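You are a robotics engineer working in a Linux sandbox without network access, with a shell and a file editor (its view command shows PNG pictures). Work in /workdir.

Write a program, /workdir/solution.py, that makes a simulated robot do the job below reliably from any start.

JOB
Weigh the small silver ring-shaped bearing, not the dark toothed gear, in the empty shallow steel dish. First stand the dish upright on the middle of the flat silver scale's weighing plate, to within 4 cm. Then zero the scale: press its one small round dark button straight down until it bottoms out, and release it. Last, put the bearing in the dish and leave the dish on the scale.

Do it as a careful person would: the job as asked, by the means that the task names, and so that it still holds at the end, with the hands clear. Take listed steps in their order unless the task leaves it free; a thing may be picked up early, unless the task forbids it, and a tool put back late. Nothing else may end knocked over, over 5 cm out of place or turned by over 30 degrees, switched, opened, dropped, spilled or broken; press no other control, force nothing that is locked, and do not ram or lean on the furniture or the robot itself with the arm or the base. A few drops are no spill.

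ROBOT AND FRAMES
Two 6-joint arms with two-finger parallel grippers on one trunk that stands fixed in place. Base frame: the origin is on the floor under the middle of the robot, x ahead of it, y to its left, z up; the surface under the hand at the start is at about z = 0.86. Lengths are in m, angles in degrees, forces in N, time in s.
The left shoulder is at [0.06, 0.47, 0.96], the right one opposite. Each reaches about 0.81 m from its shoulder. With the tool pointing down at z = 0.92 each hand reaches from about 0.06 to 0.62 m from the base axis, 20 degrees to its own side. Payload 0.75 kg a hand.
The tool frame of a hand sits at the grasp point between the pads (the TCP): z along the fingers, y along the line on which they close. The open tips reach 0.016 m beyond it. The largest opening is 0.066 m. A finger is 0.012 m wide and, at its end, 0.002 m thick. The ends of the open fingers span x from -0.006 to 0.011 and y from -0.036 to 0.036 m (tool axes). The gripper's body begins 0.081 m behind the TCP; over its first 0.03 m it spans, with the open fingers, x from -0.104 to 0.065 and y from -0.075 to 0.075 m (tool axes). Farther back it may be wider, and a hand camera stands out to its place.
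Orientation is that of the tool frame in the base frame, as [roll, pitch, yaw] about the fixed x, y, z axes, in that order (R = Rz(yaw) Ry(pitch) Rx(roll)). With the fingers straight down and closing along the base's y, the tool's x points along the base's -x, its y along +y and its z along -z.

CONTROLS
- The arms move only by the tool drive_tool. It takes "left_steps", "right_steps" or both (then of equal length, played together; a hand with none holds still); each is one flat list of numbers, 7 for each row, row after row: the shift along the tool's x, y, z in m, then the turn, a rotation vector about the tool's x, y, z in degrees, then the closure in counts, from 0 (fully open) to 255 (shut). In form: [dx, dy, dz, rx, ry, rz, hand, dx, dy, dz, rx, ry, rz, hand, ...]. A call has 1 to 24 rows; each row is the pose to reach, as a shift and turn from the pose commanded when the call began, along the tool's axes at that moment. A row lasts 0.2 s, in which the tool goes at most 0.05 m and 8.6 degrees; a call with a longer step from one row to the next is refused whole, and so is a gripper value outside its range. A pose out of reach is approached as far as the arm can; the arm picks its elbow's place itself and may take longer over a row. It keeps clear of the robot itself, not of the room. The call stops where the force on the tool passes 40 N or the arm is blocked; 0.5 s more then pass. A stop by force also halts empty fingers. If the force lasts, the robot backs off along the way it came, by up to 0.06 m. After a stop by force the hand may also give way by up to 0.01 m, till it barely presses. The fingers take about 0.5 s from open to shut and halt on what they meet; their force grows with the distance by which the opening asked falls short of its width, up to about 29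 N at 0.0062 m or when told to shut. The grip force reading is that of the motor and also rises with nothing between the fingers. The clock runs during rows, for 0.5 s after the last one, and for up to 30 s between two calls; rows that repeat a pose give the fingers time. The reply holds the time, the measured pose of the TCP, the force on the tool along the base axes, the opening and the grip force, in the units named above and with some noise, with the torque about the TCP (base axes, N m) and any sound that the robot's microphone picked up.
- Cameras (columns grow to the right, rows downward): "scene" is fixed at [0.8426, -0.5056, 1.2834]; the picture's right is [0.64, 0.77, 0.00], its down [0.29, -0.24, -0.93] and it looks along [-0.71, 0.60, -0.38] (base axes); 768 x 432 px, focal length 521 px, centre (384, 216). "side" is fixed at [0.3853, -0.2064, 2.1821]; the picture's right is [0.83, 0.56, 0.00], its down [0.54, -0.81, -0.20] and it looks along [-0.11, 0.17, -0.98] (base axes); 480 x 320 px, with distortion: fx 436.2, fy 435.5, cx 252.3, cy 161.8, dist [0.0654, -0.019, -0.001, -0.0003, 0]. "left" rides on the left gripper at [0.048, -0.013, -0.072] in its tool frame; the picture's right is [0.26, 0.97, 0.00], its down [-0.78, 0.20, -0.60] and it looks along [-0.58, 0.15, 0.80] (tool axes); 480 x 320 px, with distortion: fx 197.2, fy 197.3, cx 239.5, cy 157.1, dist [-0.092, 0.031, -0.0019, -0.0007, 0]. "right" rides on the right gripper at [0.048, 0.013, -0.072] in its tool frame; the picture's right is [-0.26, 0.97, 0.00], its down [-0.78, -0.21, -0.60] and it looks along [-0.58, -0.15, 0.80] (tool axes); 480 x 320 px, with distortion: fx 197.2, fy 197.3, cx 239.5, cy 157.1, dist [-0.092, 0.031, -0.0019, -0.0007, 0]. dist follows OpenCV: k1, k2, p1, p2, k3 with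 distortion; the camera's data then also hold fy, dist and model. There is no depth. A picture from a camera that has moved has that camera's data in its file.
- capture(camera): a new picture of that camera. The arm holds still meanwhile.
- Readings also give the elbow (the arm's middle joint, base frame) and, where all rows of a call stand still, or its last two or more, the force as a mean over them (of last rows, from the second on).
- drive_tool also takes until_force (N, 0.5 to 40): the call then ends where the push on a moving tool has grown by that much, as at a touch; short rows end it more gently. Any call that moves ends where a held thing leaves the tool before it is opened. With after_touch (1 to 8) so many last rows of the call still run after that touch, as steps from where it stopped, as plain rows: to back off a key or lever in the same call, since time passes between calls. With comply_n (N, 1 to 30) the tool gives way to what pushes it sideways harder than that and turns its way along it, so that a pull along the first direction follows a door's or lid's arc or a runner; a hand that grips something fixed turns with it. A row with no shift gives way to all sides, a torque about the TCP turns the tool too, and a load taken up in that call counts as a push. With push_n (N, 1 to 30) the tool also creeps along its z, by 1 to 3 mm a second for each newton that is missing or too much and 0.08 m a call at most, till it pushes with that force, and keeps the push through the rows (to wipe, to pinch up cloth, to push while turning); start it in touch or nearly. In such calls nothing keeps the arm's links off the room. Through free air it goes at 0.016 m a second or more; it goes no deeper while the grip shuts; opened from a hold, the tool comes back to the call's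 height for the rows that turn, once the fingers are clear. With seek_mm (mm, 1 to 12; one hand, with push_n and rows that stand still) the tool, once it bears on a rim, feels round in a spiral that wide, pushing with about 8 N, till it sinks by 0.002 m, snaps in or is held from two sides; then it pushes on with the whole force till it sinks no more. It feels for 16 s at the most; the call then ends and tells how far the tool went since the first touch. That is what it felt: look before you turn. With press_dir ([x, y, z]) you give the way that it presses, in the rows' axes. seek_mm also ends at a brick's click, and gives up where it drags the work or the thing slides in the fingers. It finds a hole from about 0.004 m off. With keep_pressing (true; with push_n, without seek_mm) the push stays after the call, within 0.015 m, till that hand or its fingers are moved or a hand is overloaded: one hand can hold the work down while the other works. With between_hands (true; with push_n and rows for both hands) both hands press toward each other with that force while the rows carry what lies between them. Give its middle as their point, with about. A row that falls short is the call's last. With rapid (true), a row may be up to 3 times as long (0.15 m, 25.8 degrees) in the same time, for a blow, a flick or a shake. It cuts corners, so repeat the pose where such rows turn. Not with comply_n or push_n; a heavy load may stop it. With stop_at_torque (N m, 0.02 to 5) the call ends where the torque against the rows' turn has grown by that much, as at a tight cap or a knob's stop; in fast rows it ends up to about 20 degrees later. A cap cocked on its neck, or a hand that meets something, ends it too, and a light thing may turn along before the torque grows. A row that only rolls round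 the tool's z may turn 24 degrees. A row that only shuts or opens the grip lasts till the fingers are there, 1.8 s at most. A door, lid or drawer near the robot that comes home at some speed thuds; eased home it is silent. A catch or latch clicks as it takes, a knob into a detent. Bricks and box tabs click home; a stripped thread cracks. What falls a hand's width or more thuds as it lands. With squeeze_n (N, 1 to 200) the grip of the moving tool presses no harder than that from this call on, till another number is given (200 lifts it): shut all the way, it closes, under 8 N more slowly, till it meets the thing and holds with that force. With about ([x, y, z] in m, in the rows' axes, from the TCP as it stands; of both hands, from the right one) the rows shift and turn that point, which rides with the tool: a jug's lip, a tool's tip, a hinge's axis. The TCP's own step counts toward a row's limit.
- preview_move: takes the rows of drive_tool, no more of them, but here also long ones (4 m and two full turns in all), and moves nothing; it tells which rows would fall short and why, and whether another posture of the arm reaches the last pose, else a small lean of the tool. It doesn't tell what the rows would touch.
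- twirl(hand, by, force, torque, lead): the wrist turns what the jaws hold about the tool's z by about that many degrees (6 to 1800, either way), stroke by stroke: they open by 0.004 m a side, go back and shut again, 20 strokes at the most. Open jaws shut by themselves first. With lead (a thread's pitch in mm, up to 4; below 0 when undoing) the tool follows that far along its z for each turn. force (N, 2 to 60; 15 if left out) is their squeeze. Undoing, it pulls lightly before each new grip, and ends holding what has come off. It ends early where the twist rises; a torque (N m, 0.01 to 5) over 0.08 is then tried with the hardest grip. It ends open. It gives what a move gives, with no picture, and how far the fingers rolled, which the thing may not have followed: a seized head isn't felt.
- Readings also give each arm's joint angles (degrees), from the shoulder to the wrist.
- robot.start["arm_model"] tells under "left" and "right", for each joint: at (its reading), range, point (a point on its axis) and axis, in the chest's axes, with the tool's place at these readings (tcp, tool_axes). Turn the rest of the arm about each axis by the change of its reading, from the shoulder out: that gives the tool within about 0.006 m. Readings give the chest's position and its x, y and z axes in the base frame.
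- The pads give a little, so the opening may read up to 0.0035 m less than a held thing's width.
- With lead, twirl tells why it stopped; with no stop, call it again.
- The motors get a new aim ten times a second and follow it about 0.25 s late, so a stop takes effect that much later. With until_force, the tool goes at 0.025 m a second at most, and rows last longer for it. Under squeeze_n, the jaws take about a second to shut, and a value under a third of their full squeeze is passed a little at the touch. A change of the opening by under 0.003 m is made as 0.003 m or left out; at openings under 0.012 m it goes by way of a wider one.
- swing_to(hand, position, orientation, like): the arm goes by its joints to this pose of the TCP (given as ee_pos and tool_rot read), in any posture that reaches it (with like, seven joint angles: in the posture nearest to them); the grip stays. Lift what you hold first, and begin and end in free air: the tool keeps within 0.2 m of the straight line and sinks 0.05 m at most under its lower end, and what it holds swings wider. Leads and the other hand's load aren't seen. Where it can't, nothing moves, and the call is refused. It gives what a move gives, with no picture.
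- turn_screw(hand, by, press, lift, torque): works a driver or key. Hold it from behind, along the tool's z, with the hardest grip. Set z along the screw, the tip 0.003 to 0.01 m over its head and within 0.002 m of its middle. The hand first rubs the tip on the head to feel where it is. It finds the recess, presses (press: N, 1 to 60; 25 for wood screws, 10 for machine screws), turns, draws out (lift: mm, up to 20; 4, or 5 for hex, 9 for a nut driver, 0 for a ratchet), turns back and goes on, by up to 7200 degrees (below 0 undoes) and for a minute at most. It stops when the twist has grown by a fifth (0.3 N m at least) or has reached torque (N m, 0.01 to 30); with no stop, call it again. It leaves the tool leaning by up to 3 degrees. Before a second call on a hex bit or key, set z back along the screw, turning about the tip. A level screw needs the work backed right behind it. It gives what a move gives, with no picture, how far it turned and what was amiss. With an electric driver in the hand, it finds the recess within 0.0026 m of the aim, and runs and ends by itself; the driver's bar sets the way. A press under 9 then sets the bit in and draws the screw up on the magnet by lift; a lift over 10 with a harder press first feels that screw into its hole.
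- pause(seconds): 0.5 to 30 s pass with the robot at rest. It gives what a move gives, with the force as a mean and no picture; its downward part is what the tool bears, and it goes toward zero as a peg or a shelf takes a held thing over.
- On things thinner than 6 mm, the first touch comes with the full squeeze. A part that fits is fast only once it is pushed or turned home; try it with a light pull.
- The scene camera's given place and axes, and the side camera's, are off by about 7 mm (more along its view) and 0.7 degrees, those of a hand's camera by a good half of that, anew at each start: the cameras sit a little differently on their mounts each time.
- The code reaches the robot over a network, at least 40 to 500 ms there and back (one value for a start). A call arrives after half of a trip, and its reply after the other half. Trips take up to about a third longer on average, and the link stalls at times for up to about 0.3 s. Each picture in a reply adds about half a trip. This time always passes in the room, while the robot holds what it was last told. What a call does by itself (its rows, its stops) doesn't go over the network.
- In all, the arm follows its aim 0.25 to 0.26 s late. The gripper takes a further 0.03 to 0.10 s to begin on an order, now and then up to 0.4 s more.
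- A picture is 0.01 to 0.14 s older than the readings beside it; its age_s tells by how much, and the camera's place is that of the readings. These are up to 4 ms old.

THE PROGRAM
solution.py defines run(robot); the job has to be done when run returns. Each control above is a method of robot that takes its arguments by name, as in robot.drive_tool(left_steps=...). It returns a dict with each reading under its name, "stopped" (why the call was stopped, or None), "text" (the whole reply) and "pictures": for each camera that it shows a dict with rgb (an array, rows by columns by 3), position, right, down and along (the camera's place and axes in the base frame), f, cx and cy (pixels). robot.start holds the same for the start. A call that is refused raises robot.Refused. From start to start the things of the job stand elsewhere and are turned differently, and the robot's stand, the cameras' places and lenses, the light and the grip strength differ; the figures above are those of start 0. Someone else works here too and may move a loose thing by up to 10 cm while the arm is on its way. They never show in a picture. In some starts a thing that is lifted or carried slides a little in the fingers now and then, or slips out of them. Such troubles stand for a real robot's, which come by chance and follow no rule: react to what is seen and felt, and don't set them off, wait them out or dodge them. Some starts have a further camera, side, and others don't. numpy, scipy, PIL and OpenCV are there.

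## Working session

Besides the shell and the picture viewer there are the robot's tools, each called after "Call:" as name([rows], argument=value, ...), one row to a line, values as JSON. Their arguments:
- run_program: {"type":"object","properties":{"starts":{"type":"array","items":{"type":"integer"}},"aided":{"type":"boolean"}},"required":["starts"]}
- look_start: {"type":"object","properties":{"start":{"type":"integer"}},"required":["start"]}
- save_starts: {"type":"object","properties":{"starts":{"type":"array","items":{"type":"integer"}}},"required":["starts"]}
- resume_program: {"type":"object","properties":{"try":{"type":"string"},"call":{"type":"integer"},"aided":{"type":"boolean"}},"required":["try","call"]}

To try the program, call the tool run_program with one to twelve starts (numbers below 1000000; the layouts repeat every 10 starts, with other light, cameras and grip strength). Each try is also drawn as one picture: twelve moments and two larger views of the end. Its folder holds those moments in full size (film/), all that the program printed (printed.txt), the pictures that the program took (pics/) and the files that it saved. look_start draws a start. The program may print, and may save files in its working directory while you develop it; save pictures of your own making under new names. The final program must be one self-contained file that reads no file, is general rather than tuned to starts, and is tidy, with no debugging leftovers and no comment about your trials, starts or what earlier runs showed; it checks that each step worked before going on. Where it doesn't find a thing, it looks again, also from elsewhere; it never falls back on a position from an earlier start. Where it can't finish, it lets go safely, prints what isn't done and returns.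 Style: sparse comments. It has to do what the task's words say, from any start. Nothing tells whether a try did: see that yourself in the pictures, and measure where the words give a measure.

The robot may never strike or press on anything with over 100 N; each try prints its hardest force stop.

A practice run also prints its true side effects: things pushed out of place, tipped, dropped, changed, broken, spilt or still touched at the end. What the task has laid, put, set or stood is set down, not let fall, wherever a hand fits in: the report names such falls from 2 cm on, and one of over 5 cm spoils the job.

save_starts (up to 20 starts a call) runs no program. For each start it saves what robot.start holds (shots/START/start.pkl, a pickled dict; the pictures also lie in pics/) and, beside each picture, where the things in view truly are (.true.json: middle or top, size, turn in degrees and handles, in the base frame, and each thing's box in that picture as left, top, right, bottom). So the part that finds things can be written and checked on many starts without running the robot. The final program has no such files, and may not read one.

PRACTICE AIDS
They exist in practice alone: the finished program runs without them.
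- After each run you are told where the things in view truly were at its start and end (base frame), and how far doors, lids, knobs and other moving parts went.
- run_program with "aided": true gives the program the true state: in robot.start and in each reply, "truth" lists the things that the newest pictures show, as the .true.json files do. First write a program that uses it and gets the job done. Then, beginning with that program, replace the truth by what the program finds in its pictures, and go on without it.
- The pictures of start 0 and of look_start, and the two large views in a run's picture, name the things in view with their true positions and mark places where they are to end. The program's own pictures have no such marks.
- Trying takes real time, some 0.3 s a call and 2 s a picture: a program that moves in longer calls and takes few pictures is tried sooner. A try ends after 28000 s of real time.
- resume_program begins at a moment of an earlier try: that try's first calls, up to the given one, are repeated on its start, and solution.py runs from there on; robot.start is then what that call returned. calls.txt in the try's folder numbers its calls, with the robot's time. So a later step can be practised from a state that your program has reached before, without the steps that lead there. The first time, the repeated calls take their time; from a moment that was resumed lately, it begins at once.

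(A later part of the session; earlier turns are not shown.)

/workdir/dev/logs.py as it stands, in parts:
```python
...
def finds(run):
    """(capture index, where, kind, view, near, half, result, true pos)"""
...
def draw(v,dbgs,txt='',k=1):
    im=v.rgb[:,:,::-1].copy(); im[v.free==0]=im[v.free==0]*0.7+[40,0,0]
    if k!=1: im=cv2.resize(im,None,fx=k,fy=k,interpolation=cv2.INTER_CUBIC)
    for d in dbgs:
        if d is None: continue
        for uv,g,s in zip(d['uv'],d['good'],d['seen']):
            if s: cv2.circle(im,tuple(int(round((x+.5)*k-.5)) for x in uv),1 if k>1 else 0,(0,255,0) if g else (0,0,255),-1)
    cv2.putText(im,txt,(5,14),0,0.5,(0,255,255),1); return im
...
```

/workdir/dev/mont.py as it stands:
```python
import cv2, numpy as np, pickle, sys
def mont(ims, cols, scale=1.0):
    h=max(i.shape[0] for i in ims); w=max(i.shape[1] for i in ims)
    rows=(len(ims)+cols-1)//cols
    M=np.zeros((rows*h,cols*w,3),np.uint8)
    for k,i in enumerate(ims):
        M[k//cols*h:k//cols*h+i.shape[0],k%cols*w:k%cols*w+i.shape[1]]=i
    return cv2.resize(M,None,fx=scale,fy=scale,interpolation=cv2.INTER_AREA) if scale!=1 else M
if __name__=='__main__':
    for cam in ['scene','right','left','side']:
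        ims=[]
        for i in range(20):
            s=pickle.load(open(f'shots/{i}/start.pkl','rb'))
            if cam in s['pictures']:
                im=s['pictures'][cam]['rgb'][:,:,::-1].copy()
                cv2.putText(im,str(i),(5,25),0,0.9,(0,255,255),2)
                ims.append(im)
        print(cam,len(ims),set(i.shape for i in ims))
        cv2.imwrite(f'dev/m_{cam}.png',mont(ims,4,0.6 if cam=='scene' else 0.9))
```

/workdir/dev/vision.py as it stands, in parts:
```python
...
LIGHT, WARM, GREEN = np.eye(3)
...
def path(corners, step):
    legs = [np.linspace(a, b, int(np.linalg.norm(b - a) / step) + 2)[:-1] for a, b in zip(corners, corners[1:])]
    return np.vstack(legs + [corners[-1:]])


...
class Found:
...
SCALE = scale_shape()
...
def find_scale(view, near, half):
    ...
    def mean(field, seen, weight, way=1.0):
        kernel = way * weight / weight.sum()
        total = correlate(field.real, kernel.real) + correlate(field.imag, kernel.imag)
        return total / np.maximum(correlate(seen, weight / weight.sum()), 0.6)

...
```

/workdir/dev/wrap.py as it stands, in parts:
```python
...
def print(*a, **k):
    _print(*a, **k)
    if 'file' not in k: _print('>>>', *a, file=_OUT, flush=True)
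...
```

```bash
cd /workdir; show(){ cut -c1-170 $1 | sed 's/  */ /g; s#/drive##; s#look_from/##; s#travel/move#tm#' ; }; show runs/006_start54/out.txt | sed -n '15,75p'
```

```text
locate/park/tm l t15.6 cmd [ 11. 224.9 26.5] p [0.2645 0.318 1.0942] f [10.2 -8. 7.6] w 0.066 
locate/tm r t17.1 cmd [-37.9 65.7 36.7] p [ 0.3466 -0.1081 1.081 ] f [-11.8 -17.3 -9.9] w 0.066 
locate/look CAPTURE 0 right
 find scale 0.98 [ 0.3203 -0.1492 0.8747] [1. 0.98 0.99] [1. 1. 0.85] [ 2.1 3.2 -3.7] err [-13.7 5.8 -3.3]
 count_digits 1
locate/park/tm r t19.8 cmd [ 70.2 -216.6 -15.2] p [ 0.267 -0.3151 1.0924] f [10. 8.9 5.3] w 0.066 
locate/tm l t21.9 cmd [ -95.8 -171. 16.7] p [0.358 0.1505 1.0815] f [-13.2 15.3 -11.7] w 0.066 
locate/look CAPTURE 1 left
 find dish 3.53 [0.351 0.129 0.9047] err [ -5. -19. 2.7]
place_dish/locate/tm l t25.2 cmd [ 34.4 -196.7 19.3] p [ 0.3235 -0.0442 1.0627] f [-11.5 23.3 -9.7] w 0.066 
place_dish/locate/look CAPTURE 2 left
 find scale 0.72 [ 0.3254 -0.1674 0.895 ] [1. 0.72 0.76] [1. 1. 0.95] [ 0.8 -0.8 0.4] err [ -8.6 -12.4 17. ]
place_dish/locate/tm l t27.7 cmd [-24.1 167.4 -48.7] p [0.3569 0.1212 1.0483] f [ 14.4 -16.7 5. ] w 0.066 
place_dish/locate/look CAPTURE 3 left
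 find dish 2.88 [0.348 0.129 0.9 ] err [ -8. -19. -2.]
place_dish/move l t31.2 cmd [ 52.9 80. 101.3] p [0.3041 0.2063 0.9515] f [ 9.7 -10.2 1.1] w 0.066 
place_dish/confirm/look CAPTURE 4 left
 find dish 2.23 [0.354 0.141 0.904] err [-2. -7. 2.]
place_dish/open_to l t33.4 cmd [0. 0. 0.] p [0.3041 0.2062 0.9523] f [ 9.8 -9.2 0.6] w 0.0459 
place_dish/lower l t34.5 cmd [-7.1 2.9 8.2] p [0.3102 0.2098 0.951 ] f [ 3.1 -4.5 4.8] w 0.0459 
place_dish/lower l t35.6 cmd [-2.2 2.9 8.1] p [0.3117 0.211 0.9458] f [ 0.7 -0.6 6.2] w 0.0459 
place_dish/lower l t36.7 cmd [-0.9 1.6 8. ] p [0.3132 0.2107 0.9383] f [ 0.3 -0.7 6.5] w 0.0459 
place_dish/lower l t37.8 cmd [-0.1 0.6 8. ] p [0.315 0.209 0.93 ] f [ 0.8 -2. 6.9] w 0.0459 
place_dish/lower l t39.0 cmd [0.3 0.4 8. ] p [0.3161 0.2083 0.9223] f [0.8 0.4 6.7] w 0.0459 
place_dish/lower l t40.0 cmd [ 0.6 -0.5 8. ] p [0.3181 0.206 0.9151] f [ 2.7 -1. 7.8] w 0.0459 
place_dish/lower l t41.1 cmd [1. 0.1 8. ] p [0.3184 0.2034 0.9076] f [0.9 0.6 7.4] w 0.0459 
place_dish/lower l t42.3 cmd [0.2 0.1 8. ] p [0.3203 0.2014 0.8994] f [ 3. -0.2 7.3] w 0.0459 
place_dish/lower l t43.6 cmd [0.4 0.4 2.5] p [0.3188 0.2008 0.8961] f [ 1.5 -1.2 5.6] w 0.0459 
place_dish/lower l t44.8 cmd [-0.7 -0.5 2. ] p [0.3192 0.2005 0.8937] f [-1. 1. 6.4] w 0.0459 
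place_dish/grasp/open_to l t46.7 cmd [0. 0. 0.] p [0.3208 0.2002 0.894 ] f [-3.8 4.4 2.5] w 0.0044 
place_dish/move l t48.6 cmd [ -0.7 -11. -38.5] p [0.3157 0.2053 0.9139] f [ 1. 0.2 -13.4] w 0.0024 
place_dish/move l t50.1 cmd [ -2.3 -12.3 -17.4] p [0.3205 0.1999 0.9344] f [ 0.1 -0.7 -14.6] w 0.0024 
place_dish/carry/move l t51.8 cmd [ 17.6 -60.7 19.9] p [0.3404 0.1375 0.9474] f [-9.7 13. -6.6] w 0.0024 
place_dish/carry/move l t53.7 cmd [ 20.3 -56.6 32.8] p [0.3584 0.072 0.9339] f [-10.7 15.4 -5.5] w 0.0024 
place_dish/carry/move l t55.4 cmd [ 18. -60.5 17.9] p [0.378 0.0081 0.9342] f [-12.9 20. -4.9] w 0.0024 
place_dish/carry/move l t57.1 cmd [ 18.1 -60. 17.9] p [ 0.3976 -0.0557 0.9325] f [-17.5 31. -8.8] w 0.0024 
place_dish/lower l t58.2 cmd [0.6 2. 2. ] p [ 0.3976 -0.0555 0.9248] f [ 10.4 -15.2 5.3] w 0.0024 
place_dish/lower l t59.3 cmd [0.7 1.8 2. ] p [ 0.3977 -0.0549 0.9217] f [ 18. -26.3 7.6] w 0.0027 
place_dish/lower l t60.4 cmd [1. 1.5 2.1] p [ 0.3974 -0.0545 0.9199] f [ 8.7 -10.1 2.7] w 0.0031 
place_dish/lower l t61.5 cmd [1. 1.3 2.2] p [ 0.3981 -0.0541 0.9185] f [ 18.6 -24.8 8.7] w 0.0031 
place_dish/lower l t62.7 cmd [1.6 1.3 2.2] p [ 0.3981 -0.054 0.9181] f [ 18.7 -26.9 7.7] w 0.0031 
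place_dish/lower l t63.7 cmd [1.6 1.3 2.2] p [ 0.3978 -0.0538 0.9181] f [-1.1 5.1 -3. ] w 0.0031 
place_dish/lower l t64.8 cmd [1.5 1.1 2.3] p [ 0.3971 -0.054 0.9183] f [ 14. -16. 6.4] w 0.0031 
place_dish/lower l t65.9 cmd [-0.1 -2.3 -7.7] p [ 0.3954 -0.0527 0.9188] f [-3.9 10.7 -5.5] w 0.0031 
place_dish/open_to l t67.7 cmd [0. 0. 0.] p [ 0.3885 -0.055 0.9202] f [-10.8 17.5 -5. ] w 0.0456 
place_dish/withdraw/move l t69.5 cmd [ -0.9 -0.4 -60. ] p [ 0.3792 -0.0418 0.9579] f [ 0.6 -0.7 -9.2] w 0.0456 
place_dish/withdraw/open_to l t71.2 cmd [0. 0. 0.] p [ 0.3793 -0.0423 0.9607] f [ 9.5 -15.3 -2.9] w 0.0656 
locate/park/tm l t72.3 cmd [ -0.3 -6.4 -23.7] p [ 0.3802 -0.0425 0.9883] f [ 20.4 -30.1 6.6] w 0.0656 
locate/park/tm l t75.6 cmd [ -87.6 312.6 -225.8] p [0.2632 0.3181 1.1141] f [ 9.1 -7.7 6.9] w 0.0656 
locate/tm r t77.8 cmd [-78.2 191. -2.2] p [ 0.3429 -0.1287 1.1008] f [-14.1 -16.7 -13.3] w 0.066 
locate/look CAPTURE 5 right
 find scale 1.00 [ 0.3327 -0.1572 0.877 ] [1. 1. 0.82] [1. 1. 0.87] [-0.1 0.2 -3.6] err [-1.3 -2.2 -1. ]
 count_digits 3
 find dish 2.45 [ 0.4257 -0.1188 0.9245] err [-1.3 -8.8 4.5]
place_dish/locate/park/tm r t80.5 cmd [ 80.8 -191. 2.4] p [ 0.2658 -0.3155 1.093 ] f [10.1 8.3 5.6] w 0.066 
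place_dish/locate/tm l t83.8 cmd [ -62.7 -362.6 59.4] p [ 0.3234 -0.0413 1.0688] f [-11.7 25.9 -12.6] w 0.0656 
place_dish/locate/look CAPTURE 6 left
 find scale 0.57 [ 0.3221 -0.1691 0.8986] [1. 0.57 0.61] [1. 1. 0.91] [-1.1 -0.7 -0.1] err [-11.9 -14.1 20.6]
place_dish/locate/tm l t85.4 cmd [-61. -1.9 23.6] p [ 0.386 -0.0528 1.0618] f [ 3.9 -7.5 8.3] w 0.0656 
place_dish/locate/look CAPTURE 7 left
 find dish 2.22 [ 0.4152 -0.1233 0.9284] err [-11.8 -13.3 8.4]
```

```bash
cd /workdir; for s in 32 43; do echo == $s; grep -E "find|CAPT|>>>|digits|yaw|grasp|click" runs/006_start$s/out.txt | tail -n +15 | sed 's/  */ /g; s#/drive##; s#look_from/##' | cut -c1-150 | paste -sd' ' | sed 's/ \([a-z_/]* CAPTURE\)/\n\1/g' | cut -c1-330; done
```

```text
== 32
 count_digits 1
locate/look CAPTURE 1 left  find dish 3.29 [0.4305 0.135 0.902 ] err [ -2.5 -12. 0. ]
place_dish/locate/look CAPTURE 2 left  find scale 0.59 [ 0.272 -0.2096 0.8952] [1. 0.59 0.74] [1. 1. 0.82] [ 1.9 -1.6 -2.2] err [-12. -4.6 17.2]
place_dish/locate/look CAPTURE 3 left  find dish 3.37 [0.4245 0.1305 0.902 ] err [ -8.5 -16.5 0. ]
place_dish/confirm/look CAPTURE 4 left  find dish 2.06 [0.432 0.144 0.902] err [-1. -3. 0.] place_dish/grasp/open_to l t41.8 cmd [0. 0. 0.] p [0.4039 0.208 0.8967] f [-3.1 2.8 4. ] w 0.0034 
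locate/look CAPTURE 5 right  find scale 1.00 [ 0.2893 -0.2103 0.8761] [1. 1. 0.75] [1. 1. 0.84] [ 0.3 -0. 1.7] err [ 5.3 -5.3 -1.9]  count_digits 3  find dish 2.43 [ 0.3796 -0.1668 0.9241] err [ 0.6 -3.8 4.1]
place_dish/locate/look CAPTURE 6 right  find scale 0.98 [ 0.2888 -0.2115 0.8753] [1. 0.98 0.75] [1. 1. 0.86] [ 0.3 -0.2 1.7] err [ 4.8 -6.5 -2.7]
place_dish/locate/look CAPTURE 7 right  find dish 2.82 [ 0.3826 -0.1683 0.92 ] err [ 3.6 -5.3 0. ]
place_dish/confirm/look CAPTURE 8 right  find dish 1.69 [ 0.3766 -0.1668 0.92 ] err [-2.4 -3.8 0. ] place_dish/grasp/open_to r t94.7 cmd [0. 0. 0.] p [ 0.3288 -0.2145 0.9145] f [0.1 1.3 7. ] w 0.0025 
locate/look CAPTURE 9 right  find scale 0.90 [ 0.2882 -0.213 0.8745] [1. 0.97 0.67] [1. 1. 0.84] [ 0.6 -1.1 1.8] err [ 4.2 -8. -3.5]  count_digits 3  find dish 2.25 [ 0.3972 -0.1615 0.9174] err [-2.8 -6.5 -2.6]
press_button/confirm/look CAPTURE 10 right  find scale 0.83 [ 0.2844 -0.2114 0.8745] [1. 0.83 0.7 ] [1. 1. 0.76] [-0.5 0.1 1.3] err [ 0.4 -6.4 -3.5]
press_button/confirm/look CAPTURE 11 right  find scale 0.83 [ 0.2851 -0.2111 0.8748] [1. 0.83 0.73] [1. 1. 0.74] [-0.7 -0.2 1.3] err [ 1.1 -6.1 -3.2] press_button r t137.7 cmd [0. 0. 0.] p [ 0.2886 -0.2104 0.8951] f [-2.5 -3. 14.2] w 0.0 ['heard: click']
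locate/look CAPTURE 12 right  find scale 0.91 [ 0.2849 -0.2155 0.8754] [1. 1. 0.68] [1. 1. 0.83] [-0.7 0.2 1.8] err [ 0.9 -10.5 -2.6]  count_digits 1  find dish 2.21 [ 0.3997 -0.1592 0.9167] err [-0.3 -4.2 -3.3]
locate/look CAPTURE 13 right  find bearing 0.88 [ 0.2772 -0.3267 0.8687] err [-1.8 -2.7 -0.3]  clear_yaw 0.0
take_bearing/confirm/look CAPTURE 14 right  find bearing 0.90 [ 0.2777 -0.3268 0.8689] err [-1.3 -2.8 -0.1]
take_bearing/confirm/look CAPTURE 15 right  find bearing 0.84 [ 0.2779 -0.3268 0.8692] err [-1.1 -2.8 0.2]
take_bearing/confirm/look CAPTURE 16 right  find bearing 0.89 [ 0.2784 -0.327 0.8688] err [-0.6 -3. -0.2] take_bearing/grasp/open_to r t163.4 cmd [0. 0. 0.] p [ 0.2802 -0.3268 0.8765] f [-1.6 -1.7 3.6] w 0.0278 
put_bearing/confirm/look CAPTURE 17 right  find dish 2.21 [ 0.4012 -0.1592 0.9207] err [ 1.2 -4.2 0.7]
locate/look CAPTURE 18 right  find scale 0.89 [ 0.2853 -0.2129 0.8746] [1. 1. 0.67] [1. 1. 0.82] [ 0.4 -0.2 1.7] err [ 1.3 -7.9 -3.4]  count_digits 2  find dish 2.00 [ 0.3975 -0.161 0.917 ] err [-2.5 -5. -3. ]
locate/look CAPTURE 19 right  find bearing 0.69 [ 0.4016 -0.1612 0.9013] err [-0.4 -6.2 0.3] >>> digits 2 >>> Done: the bearing lies in the dish on the zeroed scale.
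== 43
 count_digits 1
locate/look CAPTURE 1 left  find dish 3.34 [0.417 0.0975 0.8971] err [ 0. 8.5 -4.9]
place_dish/locate/look CAPTURE 2 left  find scale 0.86 [ 0.3342 -0.1439 0.8746] [1. 0.86 0.73] [1. 1. 1.] [ 6.4 -3. -1.4] err [ 0.2 11.1 -3.4]
place_dish/locate/look CAPTURE 3 left  find dish 3.38 [0.405 0.078 0.902] err [-12. -11. 0.]
place_dish/confirm/look CAPTURE 4 left  find dish None >>> Setback: the dish is not where it was.
locate/look CAPTURE 5 right  find scale 1.00 [ 0.3343 -0.1516 0.8751] [1. 1. 1.] [1. 1. 0.84] [ 0.1 0.3 -0.1] err [ 0.3 3.4 -2.9]  count_digits 1
locate/look CAPTURE 6 left  find dish 3.00 [0.4185 0.162 0.8871] err [ -7.5 -12. -14.9]
locate/look CAPTURE 7 left  find dish 3.19 [0.4155 0.1635 0.8977] err [-10.5 -10.5 -4.3]
place_dish/locate/look CAPTURE 8 left  find scale 0.64 [ 0.3222 -0.1613 0.8902] [1. 0.64 0.73] [0.86 1. 0.88] [ 0.2 0.8 -1.7] err [-11.8 -6.3 12.2]
place_dish/locate/look CAPTURE 9 left  find dish 3.23 [0.417 0.1605 0.8974] err [ -9. -13.5 -4.6]
place_dish/confirm/look CAPTURE 10 left  find dish 2.02 [0.423 0.171 0.8934] err [-3. -3. -8.6] place_dish/grasp/open_to l t69.9 cmd [0. 0. 0.] p [0.3882 0.2316 0.8913] f [-0.7 1.7 2.9] w 0.0026 
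locate/look CAPTURE 11 right  find scale 0.98 [ 0.3352 -0.152 0.8749] [1. 0.98 0.77] [1. 1. 0.86] [-0.2 -0.2 -0.2] err [ 1.2 3. -3.1]  count_digits 3  find dish 2.48 [ 0.4268 -0.1099 0.9223] err [-2.2 3.1 2.3]
place_dish/locate/look CAPTURE 12 right  find scale 0.97 [ 0.3347 -0.1511 0.8742] [1. 0.98 0.73] [1. 1. 0.81] [ 0.2 -0.1 -0.1] err [ 0.7 3.9 -3.8]
place_dish/locate/look CAPTURE 13 right  find dish 2.69 [ 0.4283 -0.1099 0.92 ] err [-0.7 3.1 0. ]
place_dish/confirm/look CAPTURE 14 right  find dish 1.38 [ 0.4298 -0.1129 0.912 ] err [ 0.8 0.1 -8. ] place_dish/grasp/open_to r t123.3 cmd [0. 0. 0.] p [ 0.3832 -0.1635 0.915 ] f [-1.7 -1.6 5.5] w 0.0026 
locate/look CAPTURE 15 right  find scale 0.98 [ 0.3345 -0.1519 0.8739] [1. 0.98 0.82] [1. 1. 0.8] [ 0.5 -0.3 -0.1] err [ 0.5 3.1 -4.1]  count_digits 3  find dish 2.25 [ 0.4391 -0.0973 0.9215] err [-3.9 0.7 1.5]
press_button/confirm/look CAPTURE 16 right  find scale 0.84 [ 0.334 -0.1535 0.874 ] [1. 0.84 0.77] [1. 1. 0.73] [-0. -0.1 0.6] err [ 0. 1.5 -4. ]
press_button/confirm/look CAPTURE 17 right  find scale 0.83 [ 0.3345 -0.1527 0.8746] [1. 0.83 0.75] [1. 0.9 0.69] [-0.2 -0.4 0.7] err [ 0.5 2.3 -3.4] press_button r t166.3 cmd [0. 0. 0.] p [ 0.3374 -0.1519 0.8941] f [ 1.4 1.3 13.5] w 0.0 ['heard: click']
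locate/look CAPTURE 18 right  find scale 0.98 [ 0.3332 -0.1537 0.8748] [1. 0.98 0.81] [1. 1. 0.84] [-0.2 0.3 -0.1] err [-0.8 1.3 -3.2]  count_digits 1  find dish 2.30 [ 0.4399 -0.0968 0.922 ] err [-3.1 1.2 2. ]
locate/look CAPTURE 19 right  find bearing 0.86 [ 0.3617 -0.2783 0.869 ] err [ 0.7 -1.3 0. ]  clear_yaw 0.0
take_bearing/confirm/look CAPTURE 20 right  find bearing 0.89 [ 0.3609 -0.2768 0.8692] err [-0.1 0.2 0.2]
take_bearing/confirm/look CAPTURE 21 right  find bearing 0.86 [ 0.3606 -0.276 0.869 ] err [-0.4 1. 0. ]
take_bearing/confirm/look CAPTURE 22 right  find bearing 0.88 [ 0.3604 -0.2752 0.8686] err [-0.6 1.8 -0.4] take_bearing/grasp/open_to r t194.1 cmd [0. 0. 0.] p [ 0.3647 -0.2766 0.8761] f [-0.2 0.5 8.7] w 0.0278 
put_bearing/confirm/look CAPTURE 23 right  find dish 2.10 [ 0.4429 -0.0953 0.918 ] err [-0.1 2.7 -2. ]
locate/look CAPTURE 24 right  find scale 0.98 [ 0.3342 -0.1528 0.8744] [1. 0.98 0.8 ] [1. 1. 0.8] [-0. -0.1 -0.2] err [ 0.2 2.2 -3.6]  count_digits 2  find dish 1.85 [ 0.4396 -0.0966 0.9216] err [-3.4 1.4 1.6]
locate/look CAPTURE 25 right  find bearing 0.73 [ 0.4417 -0.0977 0.9015] err [-1.3 1.3 0.5] >>> digits 2 >>> Done: the bearing lies in the dish on the zeroed scale.
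```

```bash
cd /workdir; cat > dev/lsc.py <<'E'
import sys,glob; sys.path.insert(0,'dev')
from logs import *
ims=[]
for run in sorted(glob.glob('runs/006_*')):
    k=0
    for n,w,kind,v,near,half,r,t in finds(run):
        if kind=='scale' and w.startswith('place_dish') and v.pos[1]>-0.08 and k<1:
            k+=1; ims.append(draw(v,[r and r['dbg']],run[-7:],2)[:480,180:800]); print(run,n,r['score'],(r['pos']-t)*1000,Rotation.from_matrix(r['rot']).as_rotvec(degrees=True))
cv2.imwrite('dev/v.png',mont(ims,3))
E
python dev/lsc.py; grep -h -B1 -A0 "stopped in" runs/006_start54/out.txt | head -8 | cut -c1-200
```

```text
runs/006_start25 2 0.7413793103448276 [15.9758 13.3094 -3.8311] [ 1.6634 -0.22    2.846 ]
runs/006_start32 2 0.5862068965517241 [-11.9964  -4.6437  17.2117] [ 1.8564 -1.5863 -2.1633]
runs/006_start43 2 0.8620689655172413 [ 0.1549 11.1349 -3.3609] [ 6.3567 -3.0006 -1.4019]
runs/006_start54 2 0.7241379310344828 [ -8.608  -12.3649  17.0436] [ 0.7746 -0.8321  0.3829]
runs/006_start66 2 0.9827586206896551 [ 3.3976  4.0673 -2.6697] [ 0.4709 -0.2755 -1.9012]
runs/006_start78 2 0.7758620689655172 [ 0.5844 -3.4693  5.9435] [-1.9237  2.1805  1.6519]
place_dish/move/drive                        l t105.2 cmd [ 0.5 -3.8 -4.8] p [ 0.3835 -0.0633  0.9631] f [-18.3  32.1 -11.2] w 0.0027  
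place_dish/carry/move/drive                  l t106.8 cmd [-14.7   4.7  -0.5] p [ 0.3918 -0.0524  0.9366] f [-18.3  29.1  -9.2] w 0.0027 stopped in row 2 (left hand): the force on the tool passed its 
>>> Setback: the left arm was stopped: stopped in row 2 (left hand): the force on the tool passed its limit at 40 N (the readings are from after the stop); the commanded pose is now the measured one.
--
place_dish/move/drive                        l t151.1 cmd [-1.  -3.8 -6.1] p [ 0.3795 -0.0668  0.9643] f [-18.5  30.2 -11. ] w 0.0024  ['stops so far: 1, the hardest at 40 N']
place_dish/carry/move/drive                  l t152.5 cmd [-21.4   6.4  -2.3] p [ 0.3928 -0.0496  0.9382] f [-18.4  29.9  -9. ] w 0.0024 stopped in row 3 (left hand): the force on the tool passed its 
>>> Setback: the left arm was stopped: stopped in row 3 (left hand): the force on the tool passed its limit at 40 N (the readings are from after the stop); the commanded pose is now the measured one.
--
```

View /workdir/dev/v.png

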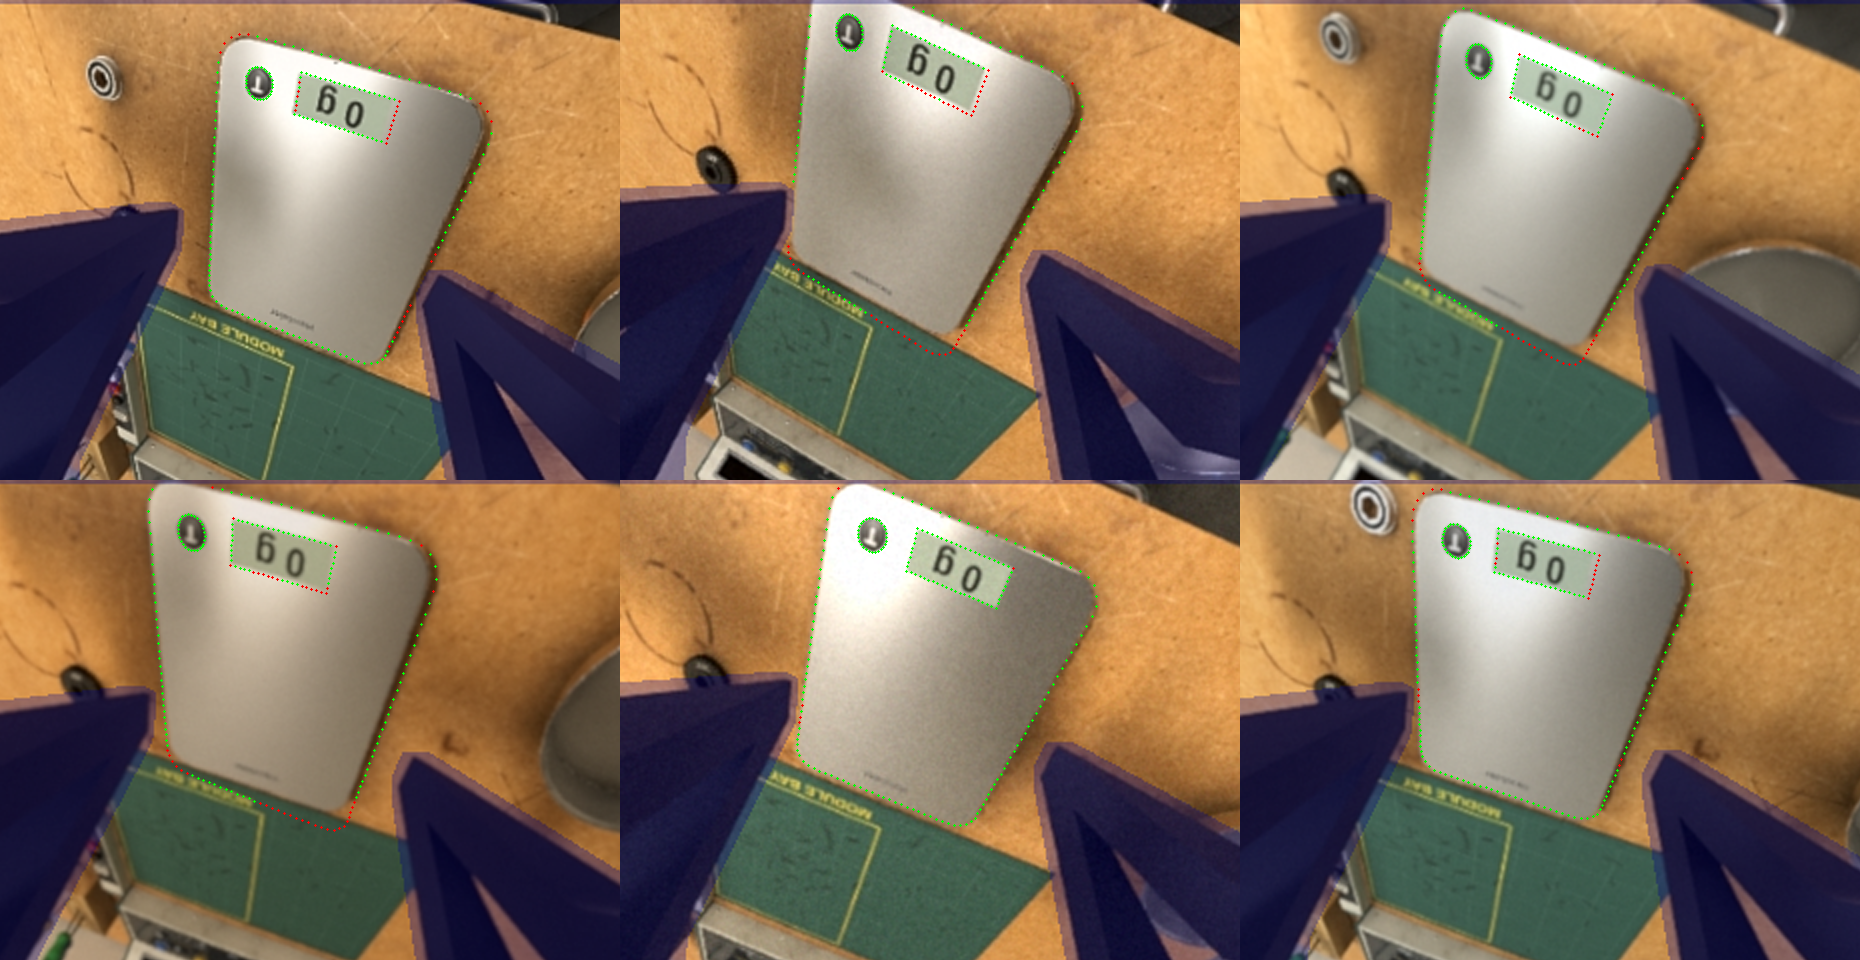

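```bash
cd /workdir; cat > dev/sc2.py <<'E'
import sys,glob; sys.path.insert(0,'dev')
from logs import *
import vision
D=[]
for run in sorted(glob.glob('runs/00[56]_*')):
    k=0
    for n,w,kind,v,near,half,r,t in finds(run):
        if kind=='scale' and t is not None and n<22 and (run[-2:]!='54' or n<7): D.append((run[-2:],n,w,v,near,half,t))
pickle.dump(D,open('dev/scales.pkl','wb'))
W0=SCALE.weights.copy()
for name,wt in (('old',0.6*WARM),('new',0.6*(-LIGHT+0.75*WARM+0.33*GREEN)),('mid',-0.45*LIGHT+0.5*WARM+0.3*GREEN)):
    SCALE.weights[SCALE.curve==2]=wt; print(name); res=[]
    for s,n,w,v,near,half,t in D:
        f=find_scale(v,near,0.05)
        if f is None: print(s,n,None); continue
        e=Rotation.from_matrix(f.rot).as_rotvec(degrees=True); left=w.startswith('place_dish') and v.pos[1]>-0.08
        if left or n==0: print(' ',s,n,'L' if left else 'R','%.2f'%f.score,f.matched.round(2),((f.pos-t)*1000).round(0),e.round(1))
        else: res.append([*f.matched,(f.pos-t)[2]*1000,*e[:2]])
    print(' rest mean',np.mean(res,0).round(2),'sd',np.std(res,0).round(2),'min',np.min(res,0).round(2))
E
python dev/sc2.py
cat > dev/reach.py <<'E'
import sys,glob,pickle,numpy as np
from scipy.spatial.transform import Rotation as Ro
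for run in sorted(glob.glob(sys.argv[1])):
    L=pickle.load(open(run+'/log.pkl','rb')); tau={'left':[],'right':[]}; tl=[]
    for e in L:
        if e[0]!='move': continue
        h,o=e[2],e[3]; R=Ro.from_euler('xyz',o[h+'_tool_rot'],degrees=True).as_matrix(); w=np.array(o[h+'_ee_pos'])-0.2*R[:,2]-[0.06,0.47*(1 if h=='left' else -1),0.96]
        s=np.linalg.norm(w); f=np.linalg.norm(o[h+'_wrist_force'])
        if s>0.55: tau[h].append((f*np.sqrt(0.303**2-s*s/4),s,f))
        if 'place_dish/carry' in e[1] and 'truth' in o:
            d=[t for t in o['truth'] if t['name']=='steel parts dish']
            if d: tl.append((round(np.degrees(np.arccos(-R[2,2]))),d[0]['tilt'],d[0]['foot_top_z'][0],round(float(s),3)))
    print(run,{h:np.round(np.max(v,0),3).tolist() if v else None for h,v in tau.items()},tl[:6])
E
python dev/reach.py 'runs/00[56]_*'
```

```text
old
  t5 0 R 0.98 [1.   0.98 0.98] [ 16. -22.  -2.] [-4.3 -1.9 -0.1]
  t5 2 L 0.79 [1.   0.79 0.82] [16. 14. -4.] [ 2.1 -0.4  2.6]
  25 0 R 0.97 [1.   0.97 0.99] [ 15. -27.  -1.] [-5.5 -1.3 -0.4]
  25 2 L 0.74 [1.   0.74 0.85] [16. 13. -4.] [ 1.7 -0.2  2.8]
  32 0 R 0.98 [1.   0.98 0.99] [-4. -5. -2.] [0.3 2.5 1.6]
  32 2 L 0.59 [1.   0.59 0.74] [-12.  -5.  17.] [ 1.9 -1.6 -2.2]
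  43 0 R 1.00 [1. 1. 1.] [ 6.  4. -4.] [ 0.2 -1.5 -0.2]
  43 2 L 0.86 [1.   0.86 0.73] [ 0. 11. -3.] [ 6.4 -3.  -1.4]
  43 8 L 0.64 [1.   0.64 0.73] [-12.  -6.  12.] [ 0.2  0.8 -1.7]
  54 0 R 0.98 [1.   0.98 0.99] [-14.   6.  -3.] [ 2.1  3.2 -3.7]
  54 2 L 0.72 [1.   0.72 0.76] [ -9. -12.  17.] [ 0.8 -0.8  0.4]
  54 6 L 0.57 [1.   0.57 0.61] [-12. -14.  21.] [-1.1 -0.7 -0.1]
  66 0 R 0.97 [1.   0.97 0.99] [ -3. -11.  -2.] [-1.2  1.9  1.2]
  66 2 L 0.98 [1.   0.98 0.97] [ 3.  4. -3.] [ 0.5 -0.3 -1.9]
  78 0 R 0.98 [1.   0.98 1.  ] [ 2.  7. -4.] [ 1.  -0.8 -1.6]
  78 2 L 0.78 [1.   0.78 0.89] [ 1. -3.  6.] [-1.9  2.2  1.7]
 rest mean [ 1.    0.93  0.76 -3.98  0.04 -0.2 ] sd [0.   0.08 0.07 1.28 0.34 0.36] min [ 1.    0.74  0.61 -6.57 -0.7  -1.32]
new
  t5 0 R 0.98 [1.   0.98 0.97] [ 17. -23.  -4.] [-4.1 -2.3  0.2]
  t5 2 L 0.95 [1.   0.95 0.97] [ 19.  11. -13.] [ 3.4 -2.6  3.3]
  25 0 R 0.98 [1.   0.98 0.98] [ 15. -27.  -3.] [-5.2 -1.9 -0.1]
  25 2 L 0.98 [1.   0.98 0.96] [ 19.   9. -13.] [ 3.3 -2.6  3.6]
  32 0 R 0.98 [1.   0.98 0.97] [-4. -5. -3.] [0.6 2.2 1.8]
  32 2 L 0.98 [1.   0.98 0.98] [-10. -11.   8.] [-1.9  0.3 -2.4]
  43 0 R 1.00 [1.   1.   0.95] [ 6.  4. -5.] [ 0.4 -1.5  0. ]
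  43 2 L 0.98 [1.   0.98 1.  ] [ 2.  9. -9.] [ 2.  -0.4 -2.2]
  43 8 L 0.92 [0.92 0.98 1.  ] [ -9. -11.   4.] [-4.   2.7 -2.2]
  54 0 R 0.98 [1.   0.98 0.99] [-13.   6.  -5.] [ 2.5  2.7 -3.4]
  54 2 L 0.97 [1.   0.97 0.99] [ -7. -16.  11.] [-3.4  1.3 -0.2]
  54 6 L 0.83 [1.   0.97 0.62] [-10. -19.  13.] [-3.7  2.4 -0.3]
  66 0 R 0.97 [1.   0.97 0.97] [ -2. -11.  -4.] [-1.1  1.3  1.4]
  66 2 L 1.00 [1.   1.   0.97] [ 4.  4. -5.] [ 0.6 -1.2 -1.8]
  78 0 R 0.98 [1.   0.98 0.96] [ 2.  8. -5.] [ 0.9 -0.9 -1.3]
  78 2 L 0.98 [1.   0.98 0.97] [ 3. -8. -3.] [-0.4 -0.1  2.3]
 rest mean [ 1.    0.95  0.71 -4.83  0.59 -0.31] sd [0.   0.06 0.07 1.8  0.5  1.05] min [ 1.    0.79  0.59 -7.69 -0.27 -2.44]
mid
  t5 0 R 0.98 [1.   0.98 0.98] [ 17. -23.  -4.] [-4.1 -2.2  0.1]
  t5 2 L 0.95 [1.   0.95 0.98] [ 19.  11. -13.] [ 3.3 -2.5  3.3]
  25 0 R 0.98 [1.   0.98 0.98] [ 15. -27.  -3.] [-5.3 -1.9 -0.2]
  25 2 L 0.98 [1.   0.98 0.97] [ 19.  10. -13.] [ 3.1 -2.5  3.6]
  32 0 R 0.98 [1.   0.98 0.98] [-4. -5. -3.] [0.5 2.2 1.8]
  32 2 L 0.98 [1.   0.98 0.98] [-10. -11.   8.] [-2.   0.4 -2.4]
  43 0 R 1.00 [1.   1.   0.99] [ 6.  4. -5.] [ 0.4 -1.6  0. ]
  43 2 L 0.98 [1.   0.98 1.  ] [ 1.  9. -9.] [ 1.9 -0.3 -2.2]
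  43 8 L 0.92 [0.92 0.98 1.  ] [-10. -11.   4.] [-4.1  2.8 -2.2]
  54 0 R 0.98 [1.   0.98 0.98] [-13.   6.  -4.] [ 2.4  2.8 -3.5]
  54 2 L 0.97 [1.   0.97 1.  ] [ -7. -16.  11.] [-3.5  1.4 -0.2]
  54 6 L 0.83 [1.   0.97 0.62] [-10. -19.  13.] [-3.7  2.5 -0.3]
  66 0 R 0.97 [1.   0.97 0.98] [ -2. -11.  -4.] [-1.1  1.4  1.4]
  66 2 L 1.00 [1.   1.   0.98] [ 4.  4. -5.] [ 0.5 -1.  -1.8]
  78 0 R 0.98 [1.   0.98 0.98] [ 2.  8. -5.] [ 0.9 -0.9 -1.4]
  78 2 L 0.98 [1.   0.98 0.98] [ 3. -8. -2.] [-0.6 -0.   2.3]
 rest mean [ 1.    0.94  0.72 -4.77  0.43 -0.29] sd [0.   0.07 0.07 1.64 0.52 0.72] min [ 1.    0.79  0.6  -7.45 -0.44 -1.43]
runs/005_start5 {'left': [3.15, 0.583, 27.464], 'right': [3.17, 0.58, 33.05]} [(17, 1, 0.905, 0.385), (16, 2, 0.891, 0.439), (15, 4, 0.889, 0.503), (15, 3, 0.889, 0.561)]
runs/006_start25 {'left': [3.244, 0.583, 28.57], 'right': [3.459, 0.58, 32.138]} [(17, 0, 0.912, 0.391), (16, 2, 0.896, 0.443), (16, 2, 0.895, 0.5), (15, 3, 0.892, 0.558)]
runs/006_start32 {'left': [3.217, 0.585, 35.302], 'right': [2.805, 0.551, 22.247]} [(26, 5, 0.91, 0.418), (24, 4, 0.896, 0.45), (24, 3, 0.893, 0.489), (24, 4, 0.893, 0.533), (24, 4, 0.893, 0.58), (18, 1, 0.927, 0.384)]
runs/006_start43 {'left': [3.42, 0.587, 37.622], 'right': [3.371, 0.583, 33.035]} [(20, 2, 0.911, 0.415), (18, 2, 0.897, 0.455), (18, 2, 0.895, 0.496), (17, 2, 0.892, 0.54), (17, 2, 0.895, 0.587), (21, 1, 0.935, 0.442)]
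runs/006_start54 {'left': [3.036, 0.601, 39.2], 'right': [3.076, 0.562, 26.281]} [(19, 6, 0.897, 0.41), (17, 7, 0.881, 0.469), (17, 8, 0.879, 0.53), (17, 8, 0.871, 0.591), (15, 7, 0.875, 0.591), (16, 7, 0.876, 0.588)]
runs/006_start66 {'left': [2.357, 0.584, 29.421], 'right': [2.497, 0.584, 26.362]} [(18, 3, 0.906, 0.368), (17, 2, 0.895, 0.399), (17, 3, 0.894, 0.435), (17, 3, 0.893, 0.475), (17, 3, 0.892, 0.525)]
runs/006_start78 {'left': [3.133, 0.588, 27.946], 'right': [2.805, 0.574, 28.935]} [(19, 2, 0.906, 0.357), (18, 2, 0.897, 0.403), (17, 3, 0.894, 0.452), (18, 2, 0.895, 0.502), (18, 3, 0.893, 0.556)]
```

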